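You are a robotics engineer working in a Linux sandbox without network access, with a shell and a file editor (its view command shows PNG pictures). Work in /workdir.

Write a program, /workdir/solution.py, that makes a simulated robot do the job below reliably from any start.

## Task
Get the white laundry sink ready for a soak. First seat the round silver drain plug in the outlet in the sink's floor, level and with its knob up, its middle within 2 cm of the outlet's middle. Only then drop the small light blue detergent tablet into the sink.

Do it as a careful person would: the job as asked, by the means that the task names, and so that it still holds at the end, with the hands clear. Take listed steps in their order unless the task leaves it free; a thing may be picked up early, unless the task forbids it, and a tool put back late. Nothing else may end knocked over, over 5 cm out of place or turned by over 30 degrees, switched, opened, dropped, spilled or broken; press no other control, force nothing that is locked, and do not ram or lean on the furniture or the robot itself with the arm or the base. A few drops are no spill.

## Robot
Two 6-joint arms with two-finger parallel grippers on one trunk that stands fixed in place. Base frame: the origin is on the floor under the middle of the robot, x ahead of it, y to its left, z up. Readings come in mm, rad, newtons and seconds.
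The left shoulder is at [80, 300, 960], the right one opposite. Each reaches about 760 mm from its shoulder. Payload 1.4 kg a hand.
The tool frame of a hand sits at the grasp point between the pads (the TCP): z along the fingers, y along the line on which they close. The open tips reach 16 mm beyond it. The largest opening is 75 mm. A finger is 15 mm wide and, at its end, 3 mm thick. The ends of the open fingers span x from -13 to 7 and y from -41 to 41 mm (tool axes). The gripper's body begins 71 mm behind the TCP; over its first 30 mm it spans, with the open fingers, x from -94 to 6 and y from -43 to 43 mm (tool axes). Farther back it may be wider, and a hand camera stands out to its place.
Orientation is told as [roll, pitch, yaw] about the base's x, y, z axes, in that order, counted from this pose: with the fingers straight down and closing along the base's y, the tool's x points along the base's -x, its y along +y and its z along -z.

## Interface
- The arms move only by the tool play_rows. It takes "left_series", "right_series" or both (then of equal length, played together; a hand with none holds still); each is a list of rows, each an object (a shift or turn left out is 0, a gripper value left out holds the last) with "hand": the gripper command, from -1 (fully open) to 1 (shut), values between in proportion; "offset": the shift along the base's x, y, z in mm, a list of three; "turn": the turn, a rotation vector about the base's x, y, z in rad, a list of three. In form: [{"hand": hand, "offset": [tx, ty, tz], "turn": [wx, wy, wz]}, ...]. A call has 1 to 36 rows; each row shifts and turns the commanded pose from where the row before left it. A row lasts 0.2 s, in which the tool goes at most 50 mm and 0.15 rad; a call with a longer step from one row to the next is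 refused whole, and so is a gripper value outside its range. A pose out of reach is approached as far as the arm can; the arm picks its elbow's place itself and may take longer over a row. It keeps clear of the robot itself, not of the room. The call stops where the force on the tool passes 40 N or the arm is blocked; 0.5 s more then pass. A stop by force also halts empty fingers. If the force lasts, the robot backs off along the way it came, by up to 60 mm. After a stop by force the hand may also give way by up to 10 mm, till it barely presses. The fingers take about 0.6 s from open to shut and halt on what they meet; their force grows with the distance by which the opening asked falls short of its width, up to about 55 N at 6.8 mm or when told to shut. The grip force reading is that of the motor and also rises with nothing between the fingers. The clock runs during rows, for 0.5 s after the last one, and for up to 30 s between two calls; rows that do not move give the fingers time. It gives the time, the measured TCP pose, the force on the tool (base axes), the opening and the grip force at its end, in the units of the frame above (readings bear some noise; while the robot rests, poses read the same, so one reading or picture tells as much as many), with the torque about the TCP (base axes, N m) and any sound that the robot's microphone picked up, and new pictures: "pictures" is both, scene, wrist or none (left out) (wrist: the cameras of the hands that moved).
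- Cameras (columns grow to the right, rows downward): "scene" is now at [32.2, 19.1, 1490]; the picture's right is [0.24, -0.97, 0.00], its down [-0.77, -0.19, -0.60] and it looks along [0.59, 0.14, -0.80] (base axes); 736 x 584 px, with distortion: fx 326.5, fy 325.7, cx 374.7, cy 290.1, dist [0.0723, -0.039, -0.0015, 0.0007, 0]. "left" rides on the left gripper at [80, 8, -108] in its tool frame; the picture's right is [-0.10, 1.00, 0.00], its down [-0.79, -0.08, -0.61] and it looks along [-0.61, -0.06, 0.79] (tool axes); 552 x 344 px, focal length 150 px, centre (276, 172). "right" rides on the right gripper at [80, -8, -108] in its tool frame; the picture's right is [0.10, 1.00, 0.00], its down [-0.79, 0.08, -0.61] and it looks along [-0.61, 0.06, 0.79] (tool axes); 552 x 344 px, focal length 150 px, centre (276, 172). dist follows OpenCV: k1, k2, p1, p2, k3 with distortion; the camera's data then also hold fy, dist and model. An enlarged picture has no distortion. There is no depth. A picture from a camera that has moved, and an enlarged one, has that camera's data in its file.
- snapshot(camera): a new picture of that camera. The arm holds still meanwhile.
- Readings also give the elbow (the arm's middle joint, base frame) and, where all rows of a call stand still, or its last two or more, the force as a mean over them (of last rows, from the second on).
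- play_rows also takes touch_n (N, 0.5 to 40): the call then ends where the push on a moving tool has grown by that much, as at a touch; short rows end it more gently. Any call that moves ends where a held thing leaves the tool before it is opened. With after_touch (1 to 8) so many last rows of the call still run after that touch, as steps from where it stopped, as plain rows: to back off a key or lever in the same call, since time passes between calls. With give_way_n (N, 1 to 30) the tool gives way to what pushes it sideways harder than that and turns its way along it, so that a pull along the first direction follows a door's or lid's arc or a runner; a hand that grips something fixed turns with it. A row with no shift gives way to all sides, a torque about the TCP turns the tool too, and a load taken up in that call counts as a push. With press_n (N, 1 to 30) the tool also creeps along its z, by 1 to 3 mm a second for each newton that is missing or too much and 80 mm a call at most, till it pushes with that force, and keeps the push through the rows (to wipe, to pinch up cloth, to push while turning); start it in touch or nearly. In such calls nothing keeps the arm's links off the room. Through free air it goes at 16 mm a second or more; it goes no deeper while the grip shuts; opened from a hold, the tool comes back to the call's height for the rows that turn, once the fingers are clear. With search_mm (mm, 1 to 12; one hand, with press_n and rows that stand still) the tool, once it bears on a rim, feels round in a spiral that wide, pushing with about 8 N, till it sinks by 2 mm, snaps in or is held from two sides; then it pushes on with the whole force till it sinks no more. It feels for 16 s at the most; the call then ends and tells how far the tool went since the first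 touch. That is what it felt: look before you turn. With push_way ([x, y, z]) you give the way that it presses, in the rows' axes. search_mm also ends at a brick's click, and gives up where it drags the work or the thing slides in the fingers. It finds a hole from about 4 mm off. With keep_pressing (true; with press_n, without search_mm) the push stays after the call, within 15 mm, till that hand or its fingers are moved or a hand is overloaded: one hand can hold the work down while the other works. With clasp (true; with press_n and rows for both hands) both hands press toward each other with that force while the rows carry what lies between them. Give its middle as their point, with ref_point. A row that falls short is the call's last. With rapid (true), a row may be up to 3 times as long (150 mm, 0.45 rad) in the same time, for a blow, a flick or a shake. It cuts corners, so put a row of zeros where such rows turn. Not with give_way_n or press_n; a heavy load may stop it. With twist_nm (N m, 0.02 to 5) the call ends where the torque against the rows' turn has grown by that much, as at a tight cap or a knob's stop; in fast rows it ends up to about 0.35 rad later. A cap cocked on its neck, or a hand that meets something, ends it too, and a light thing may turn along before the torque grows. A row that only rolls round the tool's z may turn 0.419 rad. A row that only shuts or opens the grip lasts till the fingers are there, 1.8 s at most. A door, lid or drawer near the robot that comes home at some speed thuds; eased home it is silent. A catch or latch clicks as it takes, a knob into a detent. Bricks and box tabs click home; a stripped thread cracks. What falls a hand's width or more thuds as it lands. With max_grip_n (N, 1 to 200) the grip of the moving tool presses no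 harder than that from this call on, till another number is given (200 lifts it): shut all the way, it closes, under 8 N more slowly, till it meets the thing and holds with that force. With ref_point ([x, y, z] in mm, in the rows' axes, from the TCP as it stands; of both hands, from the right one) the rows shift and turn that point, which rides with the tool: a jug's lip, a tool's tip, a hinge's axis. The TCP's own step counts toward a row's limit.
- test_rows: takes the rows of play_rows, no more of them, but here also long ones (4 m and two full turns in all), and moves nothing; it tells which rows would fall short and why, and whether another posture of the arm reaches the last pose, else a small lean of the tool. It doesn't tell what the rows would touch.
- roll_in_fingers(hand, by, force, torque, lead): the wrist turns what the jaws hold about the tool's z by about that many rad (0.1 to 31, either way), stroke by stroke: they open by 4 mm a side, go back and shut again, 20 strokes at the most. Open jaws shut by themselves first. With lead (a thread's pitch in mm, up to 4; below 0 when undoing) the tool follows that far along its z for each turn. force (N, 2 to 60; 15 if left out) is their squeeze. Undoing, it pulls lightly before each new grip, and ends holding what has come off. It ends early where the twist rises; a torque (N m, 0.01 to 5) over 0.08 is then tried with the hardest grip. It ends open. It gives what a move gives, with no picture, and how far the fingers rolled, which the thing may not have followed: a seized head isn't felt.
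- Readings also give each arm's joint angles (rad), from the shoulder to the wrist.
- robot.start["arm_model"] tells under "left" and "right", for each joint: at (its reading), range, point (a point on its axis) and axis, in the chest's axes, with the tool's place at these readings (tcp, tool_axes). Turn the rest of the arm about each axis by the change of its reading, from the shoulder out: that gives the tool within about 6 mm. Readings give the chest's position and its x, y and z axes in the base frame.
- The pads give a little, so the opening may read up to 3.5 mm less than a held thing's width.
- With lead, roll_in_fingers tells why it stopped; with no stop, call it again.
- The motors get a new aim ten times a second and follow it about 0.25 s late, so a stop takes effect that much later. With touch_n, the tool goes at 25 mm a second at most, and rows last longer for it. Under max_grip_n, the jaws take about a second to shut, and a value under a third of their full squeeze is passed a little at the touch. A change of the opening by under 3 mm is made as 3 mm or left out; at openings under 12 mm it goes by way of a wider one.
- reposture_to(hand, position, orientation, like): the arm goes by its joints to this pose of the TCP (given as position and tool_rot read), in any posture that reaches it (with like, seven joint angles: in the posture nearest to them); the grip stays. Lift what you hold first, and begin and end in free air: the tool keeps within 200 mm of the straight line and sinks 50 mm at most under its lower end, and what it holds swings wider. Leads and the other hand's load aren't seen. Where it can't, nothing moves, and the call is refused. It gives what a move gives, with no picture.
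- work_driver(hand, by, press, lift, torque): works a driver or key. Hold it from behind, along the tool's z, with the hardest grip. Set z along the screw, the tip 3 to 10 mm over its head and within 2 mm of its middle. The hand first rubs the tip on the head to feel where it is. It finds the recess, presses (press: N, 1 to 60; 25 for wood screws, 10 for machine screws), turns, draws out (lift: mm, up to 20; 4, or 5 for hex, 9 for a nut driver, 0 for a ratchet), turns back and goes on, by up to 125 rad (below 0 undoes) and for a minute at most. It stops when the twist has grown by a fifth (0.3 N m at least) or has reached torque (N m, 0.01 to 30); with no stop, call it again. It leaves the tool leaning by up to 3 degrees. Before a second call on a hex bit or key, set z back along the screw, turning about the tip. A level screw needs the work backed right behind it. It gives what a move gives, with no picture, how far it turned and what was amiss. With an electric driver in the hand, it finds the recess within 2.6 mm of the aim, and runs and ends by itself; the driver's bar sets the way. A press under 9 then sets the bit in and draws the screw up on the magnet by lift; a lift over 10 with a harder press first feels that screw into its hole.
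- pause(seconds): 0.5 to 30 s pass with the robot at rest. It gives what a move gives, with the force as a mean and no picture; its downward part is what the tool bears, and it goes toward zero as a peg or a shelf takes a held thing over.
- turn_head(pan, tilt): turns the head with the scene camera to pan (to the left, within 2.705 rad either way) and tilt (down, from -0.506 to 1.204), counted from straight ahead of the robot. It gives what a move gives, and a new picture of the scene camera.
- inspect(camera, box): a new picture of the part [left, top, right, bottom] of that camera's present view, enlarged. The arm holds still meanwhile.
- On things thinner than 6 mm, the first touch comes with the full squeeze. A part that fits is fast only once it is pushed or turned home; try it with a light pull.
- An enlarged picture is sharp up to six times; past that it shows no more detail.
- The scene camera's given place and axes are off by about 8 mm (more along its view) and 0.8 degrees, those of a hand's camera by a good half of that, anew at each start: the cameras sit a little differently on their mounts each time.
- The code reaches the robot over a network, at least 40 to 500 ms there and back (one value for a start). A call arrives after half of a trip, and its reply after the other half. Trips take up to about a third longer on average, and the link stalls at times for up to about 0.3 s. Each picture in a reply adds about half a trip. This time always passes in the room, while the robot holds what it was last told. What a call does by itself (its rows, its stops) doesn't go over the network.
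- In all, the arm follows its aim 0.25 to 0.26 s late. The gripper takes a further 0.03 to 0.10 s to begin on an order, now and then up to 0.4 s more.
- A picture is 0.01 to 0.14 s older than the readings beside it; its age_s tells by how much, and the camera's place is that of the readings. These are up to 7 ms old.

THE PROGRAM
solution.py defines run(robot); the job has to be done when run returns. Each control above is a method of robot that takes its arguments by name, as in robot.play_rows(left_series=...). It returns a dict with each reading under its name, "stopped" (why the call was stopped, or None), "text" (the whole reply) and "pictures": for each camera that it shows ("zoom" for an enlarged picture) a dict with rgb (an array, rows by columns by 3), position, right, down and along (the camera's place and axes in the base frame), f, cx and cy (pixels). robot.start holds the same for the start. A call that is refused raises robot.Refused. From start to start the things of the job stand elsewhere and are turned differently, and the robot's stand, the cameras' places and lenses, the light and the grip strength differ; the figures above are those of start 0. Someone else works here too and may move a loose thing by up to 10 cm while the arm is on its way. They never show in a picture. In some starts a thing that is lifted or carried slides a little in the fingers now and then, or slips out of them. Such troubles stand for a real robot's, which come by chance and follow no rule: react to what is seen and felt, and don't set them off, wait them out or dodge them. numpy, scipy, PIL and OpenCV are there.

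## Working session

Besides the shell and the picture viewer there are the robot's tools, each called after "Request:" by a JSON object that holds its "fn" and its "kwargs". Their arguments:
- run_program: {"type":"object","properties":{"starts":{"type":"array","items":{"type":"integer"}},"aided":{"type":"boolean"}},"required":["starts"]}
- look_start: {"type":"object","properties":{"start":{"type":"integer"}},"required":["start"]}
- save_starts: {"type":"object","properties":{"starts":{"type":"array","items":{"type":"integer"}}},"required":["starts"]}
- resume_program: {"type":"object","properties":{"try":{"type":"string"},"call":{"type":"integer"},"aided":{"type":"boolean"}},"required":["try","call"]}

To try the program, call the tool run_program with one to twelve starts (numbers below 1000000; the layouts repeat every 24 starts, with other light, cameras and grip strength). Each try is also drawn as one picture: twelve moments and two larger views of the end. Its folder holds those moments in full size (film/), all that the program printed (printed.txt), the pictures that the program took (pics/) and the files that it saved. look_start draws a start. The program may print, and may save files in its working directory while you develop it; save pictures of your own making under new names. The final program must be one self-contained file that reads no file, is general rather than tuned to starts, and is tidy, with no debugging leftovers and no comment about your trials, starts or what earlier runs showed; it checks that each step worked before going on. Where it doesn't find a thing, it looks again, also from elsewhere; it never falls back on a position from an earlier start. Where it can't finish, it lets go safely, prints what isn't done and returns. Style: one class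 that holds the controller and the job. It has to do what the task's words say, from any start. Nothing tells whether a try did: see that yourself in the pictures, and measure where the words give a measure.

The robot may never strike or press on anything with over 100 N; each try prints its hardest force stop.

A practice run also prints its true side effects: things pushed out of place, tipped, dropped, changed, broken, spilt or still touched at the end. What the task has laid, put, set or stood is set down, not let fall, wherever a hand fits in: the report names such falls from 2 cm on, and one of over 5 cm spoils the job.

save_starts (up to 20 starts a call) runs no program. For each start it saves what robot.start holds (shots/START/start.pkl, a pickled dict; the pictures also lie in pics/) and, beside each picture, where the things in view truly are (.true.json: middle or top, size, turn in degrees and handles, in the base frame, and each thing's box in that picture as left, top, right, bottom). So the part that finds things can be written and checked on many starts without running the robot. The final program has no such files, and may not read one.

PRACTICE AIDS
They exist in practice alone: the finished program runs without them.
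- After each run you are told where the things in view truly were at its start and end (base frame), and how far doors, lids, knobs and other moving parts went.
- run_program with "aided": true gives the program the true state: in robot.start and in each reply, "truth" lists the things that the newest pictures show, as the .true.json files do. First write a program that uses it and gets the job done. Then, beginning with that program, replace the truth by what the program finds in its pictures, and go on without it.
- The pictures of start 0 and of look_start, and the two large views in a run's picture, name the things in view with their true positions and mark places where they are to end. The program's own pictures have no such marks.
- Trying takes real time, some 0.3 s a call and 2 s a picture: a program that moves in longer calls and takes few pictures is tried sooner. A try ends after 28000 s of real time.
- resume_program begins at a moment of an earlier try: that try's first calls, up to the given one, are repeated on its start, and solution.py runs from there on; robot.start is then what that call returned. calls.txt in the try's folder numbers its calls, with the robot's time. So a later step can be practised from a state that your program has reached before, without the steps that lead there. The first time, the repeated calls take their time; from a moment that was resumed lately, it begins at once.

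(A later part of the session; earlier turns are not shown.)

```bash
cd /workdir && wc -l core.py && sed -n 1,330p core.py
```

```text
943 core.py
"""Seat the drain plug in the laundry sink's outlet, then drop the detergent tablet into the sink.

Lengths are in mm and angles in rad. The head camera finds the sink. Each hand finds its thing with its
own camera, which it calibrates on the way from its fingertips and from seeing a thing from several sides.
Grips and paths are chosen with a model of the arm made of balls and a model of the room made of boxes.
"""
from collections import Counter
from types import SimpleNamespace

import cv2
import numpy as np
from scipy.optimize import least_squares
from scipy.spatial.transform import Rotation

UP = np.array([0., 0., 1.])

# The robot.
SHOULDERS = {"left": np.array([60., 300., 960.]), "right": np.array([60., -300., 960.])}
UPPER_ARM, FOREARM, ELBOW_BEND, WRIST_LINK = 264., 252.3, .24, 73.8
WRIST_IN_TOOL = np.array([-44., 0., -166.7])
JOINT_LOW = np.array([-2.58, -1.53, .04, -1.53, -1.53, -2.05])
JOINT_HIGH = np.array([3.01, 2.05, 3.05, 1.53, 1.53, 2.05])
USUAL_OFFSETS = np.radians([.8, .8, 1.2, 3.5, 3.5, 3.5])
FINGERS_DOWN = np.diag([-1., 1., -1.])
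FULL_OPENING = 75.

# The room, measured from the middle of the sink's floor. A box is its low and its high corner.
FLOOR_HEIGHT, RIM_HEIGHT = 550., 300.
FLOOR_HALF, RIM_HALF = np.array([217., 252.]), np.array([241., 276.])
OUTLET_IN_SINK, WITHIN_BOTH_REACHES = np.array([30., 0., 0.]), np.array([0., -90., 0.])
TOWER = np.array([[-50., -730., -550.], [370., -345., 310.]])
FIXTURES = np.array([
    [[237., -280., 200.], [380., 280., 312.]],  # deck behind the basin
    [[265., -115., 300.], [345., 115., 460.]],  # taps
    [[110., -45., 440.], [360., 45., 760.]],  # spout
    [[-115., -730., -550.], [370., -345., 240.]],  # drawers with their handles
    [[-200., -1500., -550.], [-90., -645., 1500.]],  # open door
    [[370., -1500., -550.], [500., 1500., 1500.]],  # wall
])
SOAP, LANTERN = (32., 0.), (260., 22.)  # height, and how far the thing may stand out from its coloured part

# The things of the job.
TABLET_SIZE, TABLET_ROUNDING, TABLET_DIM_EDGE = np.array([36., 26., 16.]), 2.5, .6
KNOB_OPENING, SEAT_TOLERANCE, DROP_HEIGHTS = 44., 12., (8., 40., 70., 110.)
KNOB_TILTS = np.radians(np.arange(0, 57, 1.5))
# The point to grip lies `height` over the thing's mark. It is taken some way beyond the TCP: by the first of
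# `depths` as a rule, and by the second where the hand leans far forward to gain reach. For `slant`, see over().
GRIPS = {"plug": SimpleNamespace(height=23.5, depths=(7., 12.), slant=0., narrowest=6., widest=24., force=35),
         "tablet": SimpleNamespace(height=3.5, depths=(10., 10.), slant=1., narrowest=11., widest=43., force=15)}

# Looking poses: place over the sink's floor, yaw and tilt of the hand.
SINK_LOOKOUTS = {"left": [((-90, 30, 335), 0., .15), ((-70, -80, 240), -.4, .3), ((-70, 110, 300), .4, .2)],
                 "right": [((-90, -150, 340), .5, .4), ((-60, -110, 210), .8, .6), ((-20, -170, 300), .3, .5)]}
TOWER_LOOKOUTS = [((-40, -470, 495), 0., .6), ((-30, -370, 440), -.35, .6), ((-20, -520, 450), .1, .5)]

WANTED_MARGIN, LEAST_MARGIN = 30., 5.
HOVER_HEIGHTS, CARRY_HEIGHT = (75., 30.), 28.
LEAST_SCORE = .045
ATTEMPTS = 8


def unit(vector):
    return vector / np.linalg.norm(vector, axis=-1, keepdims=True)


def grid(*axes):
    return np.stack(np.meshgrid(*axes, indexing="ij"), -1).astype(float)


def turned(rotation_vector):
    return Rotation.from_rotvec(rotation_vector).as_matrix()


def turn_between(start, end):
    return Rotation.from_matrix(end @ np.swapaxes(start, -1, -2)).as_rotvec()


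def pointing(yaw, tilt):
    """Tool axes with a level closing line and the fingers leaning forward from straight down by tilt."""
    return turned(np.multiply.outer(yaw, UP)) @ turned(np.multiply.outer(tilt, [0., -1., 0.])) @ FINGERS_DOWN


def tilt_of(axes):
    return np.arccos(np.clip(-axes[..., 2, 2], -1, 1))


def grip_place(name, mark, axes):
    """Where the TCP has to be to hold a thing. A plug's mark is under its middle, a tablet's in its middle."""
    depth = np.interp(tilt_of(axes)[..., None], [.8, .95], GRIPS[name].depths)
    return mark + GRIPS[name].height * UP - depth * axes[..., 2]


def over(places, axes, distance, slant=0.):
    """Places on the way up from a grip: straight up or, with slant, also back along the fingers."""
    return places + distance * unit(UP - slant * axes[..., 2])


def curve(start, goal, bends, count):
    """Poses from start to goal; bends (3 x 5) bow the line by sine waves in x, y, z, yaw and tilt."""
    share = np.linspace(0, 1, count)[:, None]
    bow = np.sin(np.pi * share * [1, 2, 3]) @ bends
    places = start[0] + share * (goal[0] - start[0]) + bow[:, :3]
    axes = turned(share * turn_between(start[1], goal[1])) @ start[1]
    return places, turned(bow[:, 3:4] * UP) @ axes @ turned(bow[:, 4:] * [0, 1, 0])


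def arm_joints(mount, places, axes):
    """Joint angles for each tool pose, and how much farther the arm could stretch."""
    wrist = places + axes @ WRIST_IN_TOOL - mount
    swing = np.arctan2(wrist[:, 1], wrist[:, 0])
    out = np.c_[np.cos(swing), np.sin(swing), 0 * swing]
    fingers = axes[:, :, 2]
    pitch = np.arctan2((fingers * out).sum(1), fingers[:, 2]) % (2 * np.pi)
    ahead = (wrist * out).sum(1) - 20 - WRIST_LINK * np.sin(pitch)
    above = wrist[:, 2] - WRIST_LINK * np.cos(pitch)
    span = np.hypot(ahead, above)
    bend = np.arccos(np.clip((span ** 2 - UPPER_ARM ** 2 - FOREARM ** 2) / (2 * UPPER_ARM * FOREARM), -1, 1))
    shoulder = np.arctan2(ahead, above) - np.arctan2(FOREARM * np.sin(bend), UPPER_ARM + FOREARM * np.cos(bend))
    elbow = bend + ELBOW_BEND
    sideways = np.arcsin(np.clip((fingers * np.cross(UP, out)).sum(1), -1, 1))
    unrolled = np.cos(pitch)[:, None] * out - np.sin(pitch)[:, None] * UP
    roll = np.arctan2((np.cross(unrolled, axes[:, :, 0]) * fingers).sum(1), (unrolled * axes[:, :, 0]).sum(1))
    return np.c_[swing, shoulder, elbow, pitch - shoulder - elbow, sideways, roll], UPPER_ARM + FOREARM - span


def arm_links(mount, joints):
    """Tool poses for the joint angles, and balls (centres, radius) that fill the arm's links."""
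    swing, shoulder, elbow, wrist, sideways, roll = joints.T[:, :, None]
    out = np.c_[np.cos(swing), np.sin(swing), 0 * swing]
    across = np.cross(UP, out)

    def leaning(angle):
        return np.sin(angle) * out + np.cos(angle) * UP

    pitch = shoulder + elbow + wrist
    upper, fore, unrolled = leaning(shoulder), leaning(shoulder + elbow), leaning(pitch + np.pi / 2)
    at_elbow = mount + 20 * out + UPPER_ARM * upper
    at_wrist = at_elbow + FOREARM * leaning(shoulder + elbow - ELBOW_BEND)
    at_hand = at_wrist + WRIST_LINK * leaning(pitch)
    z = np.cos(sideways) * leaning(pitch) + np.sin(sideways) * across
    x = np.cos(roll) * unrolled + np.sin(roll) * np.cross(z, unrolled)
    axes = np.stack([x, np.cross(z, x), z], 2)
    balls = [(at_elbow - back * upper, 50) for back in (45, 95)]
    balls += [(at_wrist - back * fore, 30) for back in (50, 85, 120, 160)]
    balls += [(at_elbow + aside * across, 56) for aside in (-10, 10)]
    balls += [(at_wrist - 205 * fore + aside * across, 32) for aside in (-16, 16)]
    balls += [(at_wrist, 42), (at_hand - 10 * unrolled, 40), (at_hand - 50 * unrolled, 34)]
    return at_hand - axes @ WRIST_IN_TOOL, axes, balls


def hand_balls(side, opening):
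    """Balls (x, y, z, radius) in tool axes that fill the hand and its camera; the last two are the fingertips."""
    half = opening / 2
    body = [(-44, 0, -135, 32), (-44, 0, -105, 32), (88, 8 if side == "left" else -8, -116, 17), (30, 0, -120, 10)]
    finger = [(-80, 25, -80, 18), (-66, half + 18, -78, 22), (-22, half + 18, -72, 22), (-22, half + 14, -42, 20),
              (-8, half + 5, -12, 10), (0, half + 2, 9, 9)]
    return np.array(body + [(x, sign * y, z, radius) for x, y, z, radius in finger for sign in (-1, 1)], float)


def box_distance(points, box):
    """Distance from a box, negative inside it."""
    beyond = np.maximum(box[0] - points, points - box[1])
    return np.linalg.norm(np.maximum(beyond, 0), axis=-1) + np.minimum(beyond.max(-1), 0)


def off_basin_wall(points):
    """Level distance from the middle of the basin's sloping wall, negative inside it."""
    corner_radius = 45
    half = RIM_HALF - 20 * np.clip(1 - points[..., 2:] / RIM_HEIGHT, 0, 1) - corner_radius
    return box_distance(points[..., :2], (-half, half)) - corner_radius


def as_view(picture):
    return SimpleNamespace(rgb=picture["rgb"], origin=np.array(picture["position"], float), focal=picture["f"],
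                           axes=np.array([picture[way] for way in ("right", "down", "along")], float),
                           centre=np.array([picture["cx"], picture["cy"]]))


def project(view, points):
    local = (points - view.origin) @ view.axes.T
    return view.focal * local[..., :2] / np.maximum(local[..., 2:], 1.) + view.centre


def pixels_per_mm(view, points):
    return view.focal / max(np.median((points - view.origin) @ view.axes[2]), 50.)


def on_level(view, pixels, height):
    """Where the rays through the pixels meet a level plane below the camera."""
    rays = np.c_[(pixels - view.centre) / view.focal, np.ones(len(pixels))] @ view.axes
    return view.origin + rays * (height - view.origin[2]) / np.minimum(rays[:, 2:], -1e-6)


def sample(image, pixels):
    return cv2.remap(image, (pixels - .5).astype(np.float32), None, cv2.INTER_LINEAR)


def disc(radius):
    return cv2.getStructuringElement(cv2.MORPH_ELLIPSE, (2 * int(radius) + 1,) * 2)


def patch(centre, half_x, half_y):
    """A level grid of places around a centre."""
    return centre + grid(np.arange(-half_x, half_x + 1, 2), np.arange(-half_y, half_y + 1, 2), [0])[:, :, 0]


def circles(*rings):
    """Points and tangents of level circles, each given as (radius, height, number of points)."""
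    parts = []
    for radius, height, count in rings:
        angle = np.linspace(0, 2 * np.pi, count, endpoint=False)
        outward = np.c_[np.cos(angle), np.sin(angle), 0 * angle]
        parts.append(np.stack([radius * outward + height * UP, np.cross(UP, outward)], 1))
    return np.concatenate(parts)


def polyline(*corners):
    """Points and tangents along straight lines through the corners."""
    parts = []
    for start, end in zip(np.array(corners[:-1], float), np.array(corners[1:], float)):
        count = int(np.linalg.norm(end - start) / 1.5) + 1
        points = start + np.outer((np.arange(count) + .5) / count, end - start)
        parts.append(np.stack([points, np.tile(unit(end - start), (count, 1))], 1))
    return np.concatenate(parts)


# A shape is its edges, points on its face, and what it counts when these points are black.
SHAPES = {
    "plug": (circles((33.8, 4, 64), (27.5, 6.4, 16), (6, 8, 12), (8, 26, 12), (9.5, 23, 12)),
             circles((18, 7, 8), (24, 7, 12), (29, 5, 12))[:, 0], -.1),
    "outlet": (circles((20.4, 2, 28), (30.2, 0, 40), (44.5, 1, 40)), circles((25.3, 1, 24))[:, 0], .05),
}
FINGER_EDGE = polyline((-17, 37.5, 2.5), (-6, 37.5, 15.8), (7, 37.5, 16.5), (7, 40, 16.5), (7, 43, -1.5), (7, 46, -12))
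FINGER_EDGES = np.concatenate([FINGER_EDGE, FINGER_EDGE * [1, -1, 1]])


def brightness_slopes(grey, blur):
    """Slopes at one scale, with strong edges toned down so that faint ones count too."""
    band = cv2.GaussianBlur(grey, (0, 0), blur) - cv2.GaussianBlur(grey, (0, 0), 3 * blur)
    slopes = np.dstack([cv2.Sobel(band, cv2.CV_32F, 1, 0), cv2.Sobel(band, cv2.CV_32F, 0, 1)]) * (blur / 8)
    return slopes / (1 + np.linalg.norm(slopes, axis=2, keepdims=True) / .05) ** .75


def shape_scores(view, slopes, black, shape, places):
    """How well the picture's edges follow the shape's edges, for the shape put at each place."""
    edges, face, black_worth = shape
    scores = []
    for part in np.array_split(places.reshape(-1, 1, 3), places.size // 10000 + 1):
        pixels = project(view, part + edges[:, 0])
        tangent = unit(project(view, part + edges.sum(1)) - pixels)
        slope = sample(slopes, pixels)
        across = abs(slope[..., 0] * tangent[..., 1] - slope[..., 1] * tangent[..., 0])
        along = abs((slope * tangent).sum(-1))
        blackness = sample(black, project(view, part + face)).mean(1)
        scores.append((np.sqrt(across + .002) - np.sqrt(along + .002)).mean(1) + black_worth * blackness)
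    return np.concatenate(scores).reshape(places.shape[:-1])


def fit_shape(view, shape, places):
    """Score and place of the shape's best match, begun on a grid of places and refined in depth too."""
    scale = pixels_per_mm(view, places)
    grey = np.log(view.rgb.astype(np.float32).mean(2) + 12)
    darker = cv2.morphologyEx(cv2.blur(grey, (3, 3)), cv2.MORPH_BLACKHAT, np.ones((int(16 * scale) | 1,) * 2))
    black = cv2.morphologyEx((darker > .95).astype(np.float32), cv2.MORPH_OPEN, disc(1.2 * scale))
    coarse, middle, fine = (brightness_slopes(grey, max(.9, blur * scale)) for blur in (1.1, .6, .35))
    if shape[2] < 0:
        coarse *= 1 - cv2.dilate(black, disc(3.3 * scale))[..., None]
    scores = shape_scores(view, coarse, black, shape, places)
    peaks = scores == cv2.dilate(scores, np.ones((7, 7)))
    matches = []
    for place in places[peaks][np.argsort(-scores[peaks])[:5]]:
        ray = place - view.origin
        aside = unit(np.cross(ray, view.axes[1]))
        ways = np.array([aside, unit(np.cross(ray, aside)), ray / 55])
        for slopes, step, count in ((middle, .8, 7), (fine, .25, 4)):
            tries = place + step * grid(*[np.arange(-count, count + 1)] * 3).reshape(-1, 3) @ ways
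            scores = shape_scores(view, slopes, black, shape, tries)
            place = tries[scores.argmax()]
        matches.append((scores.max(), place))
    return max(matches, key=lambda match: match[0])


def fit_rim(view):
    """Score, middle of the floor and yaw of the sink whose bright rim best matches the picture."""
    step = 2.5
    places = grid(np.arange(100, 1100, step), np.arange(-500, 800, step), [FLOOR_HEIGHT + RIM_HEIGHT])[:, :, 0]
    from_above = sample(np.log(view.rgb.min(2).astype(np.float32) + 12), project(view, places))
    ridges = cv2.morphologyEx(cv2.GaussianBlur(from_above, (0, 0), .8), cv2.MORPH_TOPHAT, disc(3))
    ridges = np.clip(ridges / .08, 0, 1)
    around = grid(*[np.arange(-400, 401, step)] * 2, [RIM_HEIGHT])[:, :, 0]
    matches = []
    for yaw in np.radians(np.arange(-20, 21)):
        off = off_basin_wall(around @ turned(yaw * UP))
        line, band = np.exp(-(off / 5) ** 2), np.exp(-(off / 18) ** 2)
        scores = cv2.filter2D(ridges, -1, line / line.sum() - band / band.sum(), borderType=cv2.BORDER_CONSTANT)
        matches.append((scores.max(), places.reshape(-1, 3)[scores.argmax()] - RIM_HEIGHT * UP, yaw))
    return max(matches, key=lambda match: match[0])


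def colours(view):
    return cv2.GaussianBlur(view.rgb.astype(np.float32), (0, 0), 1.).transpose(2, 0, 1) + 25


def blobs(mask):
    """Outlines of the patches of a mask, as pixel coordinates."""
    cleaned = cv2.morphologyEx(mask.astype(np.uint8), cv2.MORPH_OPEN, disc(2))
    found = cv2.findContours(cleaned, cv2.RETR_EXTERNAL, cv2.CHAIN_APPROX_NONE)[0]
    return [outline[:, 0].astype(np.float32) + .5 for outline in found]


def fit_block(view, outline, guess, lit_layers):
    """Misfit, middle and yaw of the rounded block of the tablet's size whose lit part has the outline."""
    ways = circles((1, 0, 32))[:, 0, :2].T
    extent = (outline @ ways).max(0) + .5
    corners = grid([-1, 1], [-1, 1], lit_layers).reshape(-1, 3) * (TABLET_SIZE / 2 - TABLET_ROUNDING)

    def misfit(pose):
        seen = project(view, pose[:3] + corners @ turned(pose[3] * UP).T)
        return ((seen @ ways).max(0) - extent) / pixels_per_mm(view, pose[:3]) + TABLET_ROUNDING - TABLET_DIM_EDGE

    fits = [least_squares(misfit, np.r_[guess, yaw], x_scale=[1, 1, 1, .05], loss="soft_l1", max_nfev=40)
            for yaw in np.arange(4) * np.pi / 4]
    best = min(fits, key=lambda fit: fit.cost)
    return np.sqrt(np.mean(best.fun ** 2)), best.x[:3], best.x[3]


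def fit_tablet(view, places):
    """Middle and yaw of the light blue block that lies among the places, or None."""
    red, green, blue = colours(view)
    blueness = np.log(blue / red)
```

```bash
cd /workdir && sed -n 330,660p core.py
```

```text
    blueness = np.log(blue / red)
    blueness -= np.median(blueness[green > .6 * np.median(green)])
    pink = (red > 1.6 * green).astype(np.float32)
    area = (places.min((0, 1)) - 50, places.max((0, 1)) + 50)
    matches = []
    for level, level_doubt in ((.08, 0.), (.13, .05), (.2, .12), (.04, .4)):
        for outline in blobs((blueness > level) & (red < 1.15 * green)):
            middle = outline.mean(0)
            guess = on_level(view, middle[None], places[0, 0, 2])[0]
            size = cv2.contourArea(outline) / pixels_per_mm(view, guess) ** 2
            within, around = (middle + np.multiply.outer(scales, outline - middle) for scales in ([.3, .55, .8], [1.3]))
            faint = sample(blueness, within).mean() - np.median(sample(blueness, around)) < .085
            on_print = sample(pink, around).mean() > .5
            cut_off = outline.min() < 1 or (outline + 1 > red.shape[::-1]).any()
            if faint or on_print or cut_off or box_distance(guess, area) > 0 or not 300 < size < 2500:
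                continue
            # Where the tablet's sides lie in deep shadow, only its top shows blue.
            for lit_layers, doubt in (([-1, 1], 0.), ([1], .6)):
                misfit, place, yaw = fit_block(view, outline, guess, lit_layers)
                if misfit < 1.5 and np.linalg.norm(place - guess) < .25 * np.linalg.norm(guess - view.origin):
                    matches.append((misfit + doubt + level_doubt, place, yaw))
    return min(matches, key=lambda match: match[0])[1:] if matches else None


class SoakJob:
    """The robot's controller and the job. A pose is (place of the TCP, true tool axes)."""

    def __init__(self, robot):
        self.robot = robot
        self.left, self.right = self.new_hand("left"), self.new_hand("right")
        self.head_view = self.outlet_from_head = None
        self.sink_axes = np.eye(3)
        self.tower_shots = []
        self.done = {"plug": False, "tablet": False}

    def run(self):
        try:
            self.find_sink()
            self.seat_plug()
            self.drop_tablet()
            self.keep_plug_seated()
            print("The plug is seated and the tablet lies in the sink.")
        except (RuntimeError, self.robot.Refused) as trouble:
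            self.let_go()
            steps = {"plug": "seating the plug", "tablet": "dropping the tablet into the sink"}
            undone = [step for name, step in steps.items() if not self.done[name]] or ["clearing the hands"]
            print(f"Stopped, as {trouble}. Not done: {' and '.join(undone)}.")

    # ---- The hands' state

    def new_hand(self, side):
        hand = SimpleNamespace(side=side, offsets=np.zeros(6), mount=SHOULDERS[side], sink=None, taken_at=None,
                               sightings=[], marks={}, moves=Counter(), tablet_yaw=0., eye_known=False, clutter=[],
                               arrears=np.zeros(6))
        self.read(hand, self.robot.start)
        hand.home_joints, hand.home = hand.joints, self.pose(hand)
        hand.lens = as_view(self.robot.start["pictures"][side])
        hand.lens.origin = (hand.lens.origin - hand.home[0]) @ hand.home[1]
        hand.lens.axes = hand.lens.axes @ hand.home[1]
        hand.eye = hand.lens.origin
        return hand

    @staticmethod
    def read(hand, reply):
        axes = Rotation.from_euler("xyz", [reply[hand.side + "_tool_rot"]]).as_matrix() @ FINGERS_DOWN
        hand.joints = arm_joints(SHOULDERS[hand.side], np.array([reply[hand.side + "_position"]]), axes)[0]
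        hand.opening = reply[hand.side + "_opening"]

    @staticmethod
    def pose(hand, joints=None):
        """Where the hand truly is: each joint stands off its motor's reading by an offset."""
        places, axes, _ = arm_links(hand.mount, (hand.joints if joints is None else joints) + hand.offsets)
        return places[0], axes[0]

    @staticmethod
    def mount_for(hand, offsets):
        """The shoulder's place with which the TCP is read rightly at home despite the joints' offsets."""
        return hand.home[0] - arm_links(np.zeros(3), hand.home_joints + offsets)[0][0]

    def in_room(self, hand, offset):
        return hand.sink + np.asarray(offset, float) @ self.sink_axes.T

    def in_sink_frame(self, hand, points):
        return (points - hand.sink) @ self.sink_axes

    # ---- Planning

    def margins(self, hand, places, axes, opening, tips_may_touch=False):
        """For each pose, the room left to every ball of the arm, to full stretch and to the joints' ends."""
        joints, stretch = arm_joints(SHOULDERS[hand.side], places, axes)
        links, parts = arm_links(SHOULDERS[hand.side], joints)[2], hand_balls(hand.side, opening)
        centres = np.concatenate([np.stack([centre for centre, _ in links], 1),
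                                  places[:, None] + parts[:, :3] @ axes.transpose(0, 2, 1)], 1)
        centres = self.in_sink_frame(hand, centres)
        below = np.minimum(centres[..., 2], box_distance(centres, TOWER))
        if tips_may_touch:
            below[:, -2:] += 2 * WANTED_MARGIN
        wall = np.hypot(*np.maximum([abs(off_basin_wall(centres)) - 4, centres[..., 2] - RIM_HEIGHT - 5], 0))
        room = np.min([below, wall] + [box_distance(centres, box) for box in [*FIXTURES, *hand.clutter]], 0)
        joints = arm_joints(hand.mount, places, axes)[0] - hand.offsets
        travel_left = np.minimum(joints - JOINT_LOW, JOINT_HIGH - joints)
        read_stretch = (UPPER_ARM + FOREARM) * (1 - np.cos(np.maximum(joints[:, 2] - ELBOW_BEND, 0) / 2))
        return np.c_[room - np.r_[[radius for _, radius in links], parts[:, 3]],
                     3 * (np.minimum(stretch, read_stretch) - 5), 200 * travel_left]

    def grip_worth(self, hand, places, axes, opening, slant=0.):
        """Rates poses by their least margin, there and on the way down, and by how little the hand has to turn."""
        margin = np.min([self.margins(hand, over(places, axes, height, slant), axes, opening, True).min(1)
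                         for height in (0., *HOVER_HEIGHTS)], 0)
        turn = np.linalg.norm(turn_between(self.pose(hand)[1], axes), axis=1)
        return np.where(margin > LEAST_MARGIN, np.minimum(margin, WANTED_MARGIN) - 6 * turn, -np.inf)

    def route(self, hand, goal, opening):
        """A curve to the goal that keeps off the room; a hand that carries something keeps its tilt."""
        start = self.pose(hand)
        units = np.array([100, 100, 100, .5, .4 if hand.taken_at is None else 0])

        at_ends = self.margins(hand, *curve(start, goal, np.zeros((3, 5)), 2), opening)

        def faults(bends):
            places, axes = curve(start, goal, bends.reshape(3, 5) * units, 36)
            # Next to either end, no part has to keep much more room than it has there.
            allowed = at_ends + .3 * np.linalg.norm(places[:, None] - places[[0, -1]], axis=2)[..., None]
            lack = np.minimum(allowed.min(1), WANTED_MARGIN) - self.margins(hand, places, axes, opening)
            steps = np.linalg.norm(np.diff(places, axis=0), axis=1)
            return np.r_[np.linalg.norm(np.maximum(lack, 0) ** 2, axis=1) / 15, steps / 6, 5 * bends]

        routes = []
        for rise in (0., 1., 2.5):
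            fit = least_squares(faults, np.r_[0, 0, rise, np.zeros(12)], ftol=.003, max_nfev=40)
            places, axes = curve(start, goal, fit.x.reshape(3, 5) * units, 150)
            routes.append((self.margins(hand, places, axes, opening).min(), places, axes))
            if routes[-1][0] > min(at_ends.min(), 20) - 2:
                break
        margin, places, axes = max(routes, key=lambda found: found[0])
        if margin < min(at_ends.min() - 2, LEAST_MARGIN):
            raise RuntimeError(f"the {hand.side} hand has no free way")
        return places, axes

    # ---- Moving

    def play(self, hand, rows, **options):
        reply = self.robot.play_rows(**{hand.side + "_series": rows}, **options)
        self.read(hand, reply)
        return not reply["stopped"]

    def follow(self, hand, places, axes, step, opening=None):
        """Runs along poses, easing in and out. False if it was stopped."""
        turns = np.linalg.norm(turn_between(axes[:-1], axes[1:]), axis=1)
        lengths = np.r_[0, np.cumsum(np.maximum(np.linalg.norm(np.diff(places, axis=0), axis=1), 330 * turns))]
        count = int(1.5 * lengths[-1] / step) + 2
        picks = np.searchsorted(lengths, lengths[-1] * (1 - np.cos(np.linspace(0, np.pi, count + 1))) / 2)
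        picks[-1] = len(lengths) - 1
        joints = arm_joints(hand.mount, places[picks], axes[picks])[0] - hand.offsets
        places, axes, _ = arm_links(SHOULDERS[hand.side], joints)
        rows = [{"offset": shift.tolist(), "turn": turn.tolist()}
                for shift, turn in zip(np.diff(places, axis=0), turn_between(axes[:-1], axes[1:]))] + [{}, {}]
        if opening is not None:
            rows[0]["hand"] = 1 - 2 * opening / FULL_OPENING
        arrived = all(self.play(hand, rows[first:first + 36]) for first in range(0, len(rows), 36))
        hand.arrears = hand.arrears + joints[-1] - hand.joints if arrived else np.zeros(6)
        return arrived

    def glide(self, hand, goal, step=10.):
        return self.follow(hand, *curve(self.pose(hand), goal, np.zeros((3, 5)), 100), step)

    def travel(self, hand, goal, opening=None, step=28.):
        return self.follow(hand, *self.route(hand, goal, opening or hand.opening), step, opening)

    def settle(self, hand, goal):
        """Goes straight to the goal, then takes up what the joints' friction leaves. False if it stays off."""
        for gain, tolerance in ((1, 2.2), (1, 2.4), (1.3, 2.6), (1.5, 3), (1.5, 3.5), (1.5, 4), (1.5, 4.5)):
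            place, axes = self.pose(hand)
            aim = place + gain * (goal[0] - place), turned(gain * turn_between(axes, goal[1])) @ axes
            if not self.glide(hand, aim, 7.):
                return False
            if np.linalg.norm((goal[0] - self.pose(hand)[0]) @ goal[1] / [1.3, 2, 1]) < tolerance:
                return True
        return False

    def set_down(self, hand, goal, opening):
        """Lowers the held thing till it rests at the goal, and lets go of it."""
        place, axes = goal
        hand.arrears = np.zeros(6)
        self.settle(hand, (place + 8 * UP, axes))
        for _ in range(3):
            if not self.glide(hand, (place - 3 * UP, axes), 5.) or self.pose(hand)[0][2] < place[2] + 5:
                break
        # The soft joints would make up their arrears with a jerk as the fingers open, so these are taken back.
        self.glide(hand, self.pose(hand, hand.joints - hand.arrears))
        self.release(hand, opening)

    def rise(self, hand, height):
        place, axes = self.pose(hand)
        return self.glide(hand, (place + height * UP, axes))

    def go_to_lookout(self, hand, lookout):
        offset, yaw, tilt = lookout
        return self.travel(hand, (self.in_room(hand, offset), self.sink_axes @ pointing(yaw, tilt)), FULL_OPENING)

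    def park(self, hand):
        """Back to where the hand began, but well off the open door."""
        offset = self.in_sink_frame(hand, hand.home[0])
        offset[1:] = np.maximum(offset[1:], [-480, RIM_HEIGHT + 70])
        for _ in range(3):
            if self.travel(hand, (self.in_room(hand, offset), hand.home[1])):
                return
        raise RuntimeError(f"the {hand.side} hand cannot get back")

    @staticmethod
    def holds(hand, name):
        return GRIPS[name].narrowest < hand.opening < GRIPS[name].widest

    def take(self, hand, name, choose_grip):
        """Comes down on a thing, looking again at each step, then grips and lifts it. False if a step fails."""
        grip = GRIPS[name]
        for height in HOVER_HEIGHTS:
            axes, opening = choose_grip()
            if axes is None:
                return False
            aim = grip_place(name, hand.marks[name], axes)
            if not (self.travel(hand, (over(aim, axes, height, grip.slant), axes), opening) and self.spot(hand, name)):
                return False
        place = grip_place(name, hand.marks[name], axes)
        if np.linalg.norm(place - aim) > 12 or self.margins(hand, place[None], axes[None], opening, True).min() < 0:
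            return False
        if self.settle(hand, (place, axes)):
            self.play(hand, [{"hand": 1}, {}, {}], max_grip_n=grip.force)
            hand.moves[name] += 1
            if self.holds(hand, name):
                hand.taken_at = self.pose(hand)
                return self.carry(hand, name, (over(place, axes, CARRY_HEIGHT, grip.slant), axes), 8.)
        self.release(hand, opening)
        return False

    def carry(self, hand, name, goal, step):
        """Takes the held thing to the goal. False, with the hand open and raised, if it was lost."""
        for tolerance in (8, 12, 16, 30):
            arrived = self.travel(hand, goal, step=step)
            if not arrived:
                self.read(hand, self.robot.pause(seconds=1))
            if not self.holds(hand, name):
                self.release(hand, KNOB_OPENING)
                return False
            if arrived and np.linalg.norm(goal[0] - self.pose(hand)[0]) < tolerance:
                return True
        raise RuntimeError(f"the {hand.side} hand is blocked")

    def release(self, hand, opening):
        self.play(hand, [{"hand": 1 - 2 * opening / FULL_OPENING}, {}])
        hand.taken_at = None
        self.rise(hand, HOVER_HEIGHTS[0])

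    def let_go(self):
        """Puts what a hand holds back where it was taken, and clears the hands."""
        for hand in (self.left, self.right):
            try:
                if hand.taken_at is not None:
                    place, axes = hand.taken_at
                    if self.travel(hand, (place + CARRY_HEIGHT * UP, axes)):
                        self.set_down(hand, (place, axes), hand.opening + 25)
                if hand.sink is not None:
                    self.park(hand)
            except (RuntimeError, self.robot.Refused) as trouble:
                print(f"The {hand.side} hand stays where it is, as {trouble}.")

    # ---- Looking

    def enlarge(self, camera, view, points):
        """An enlarged picture of the points, or None if their middle is out of the camera's view."""
        pixels, size = project(view, points.reshape(-1, 3)), np.array(view.rgb.shape[1::-1])
        low, high = np.clip(pixels.min(0), 0, size), np.clip(pixels.max(0), 0, size)
        if np.prod(high - low) < .3 * np.prod(np.ptp(pixels, axis=0)):
            return None
        half = size / 2 * np.clip(((high - low) / size).max(), 1 / 6, 1)
        middle = np.clip((low + high) / 2, half, size - half)
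        box = np.round(np.r_[middle - half, middle + half]).astype(int).tolist()
        return as_view(self.robot.inspect(camera=camera, box=box)["pictures"]["zoom"])

    def shoot(self, hand, points):
        """A picture of the points by the hand's camera, with the joints' angles at that moment, or None."""
        picture = self.enlarge(hand.side, self.view_of(hand, hand.lens, hand.joints), points)
        if picture is None:
            return None
        axes = Rotation.from_matrix([picture.axes.T @ hand.lens.axes]).as_matrix()
        hand.joints = arm_joints(SHOULDERS[hand.side], picture.origin - axes @ hand.lens.origin, axes)[0]
        return picture, hand.joints

    def view_of(self, hand, picture, joints):
        """The picture with the camera's pose as it is best known now."""
        place, axes = self.pose(hand, joints)
        return SimpleNamespace(rgb=picture.rgb, focal=picture.focal, centre=picture.centre,
                               origin=place + axes @ hand.eye, axes=hand.lens.axes @ axes.T)

    def calibrate_eye(self, hand):
        """Finds where the camera truly sits on the hand from where it sees the open fingers."""
        if hand.eye_known or hand.opening < FULL_OPENING - 1:
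            return
        shifts = grid(*[np.arange(-16, 17)] * 2) @ np.array([[.8, 0, .6], [0, 1, 0]])
        place, axes = self.pose(hand)
        view = self.view_of(hand, *self.shoot(hand, place + (shifts[::32, ::32, None] + FINGER_EDGES[:, 0]) @ axes.T))
        place, axes = self.pose(hand)
        score, found = fit_shape(view, (FINGER_EDGES @ axes.T, np.zeros((1, 3)), 0), place + shifts @ axes.T)
        if score > .09:
            hand.eye, hand.eye_known = hand.eye - (found - place) @ axes, True

    def detect(self, hand, name, places):
        """Where among the places the hand's camera sees the thing, or None."""
        shot = self.shoot(hand, places[::len(places) - 1, ::places.shape[1] - 1, None] + circles((36, 12, 8))[:, 0])
        if shot is None:
            return None
        view = self.view_of(hand, *shot)
        if name == "tablet":
            place, hand.tablet_yaw = fit_tablet(view, places) or (None, hand.tablet_yaw)
            return place
        score, place = fit_shape(view, SHAPES[name], places)
        return place if score > LEAST_SCORE else None

    def spot(self, hand, name, reach=24):
        """Looks closely where the thing is thought to be and notes its place. False if it is not there."""
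        place = self.detect(hand, name, patch(hand.marks[name], reach, reach))
        if place is not None:
            self.note(hand, name, place)
        return place is not None

    def search(self, hand, name, places):
        """Looks over a wide area and confirms a find by a close look."""
        place = self.detect(hand, name, places)
        if place is not None:
            hand.marks[name] = place
        return place is not None and self.spot(hand, name)
```

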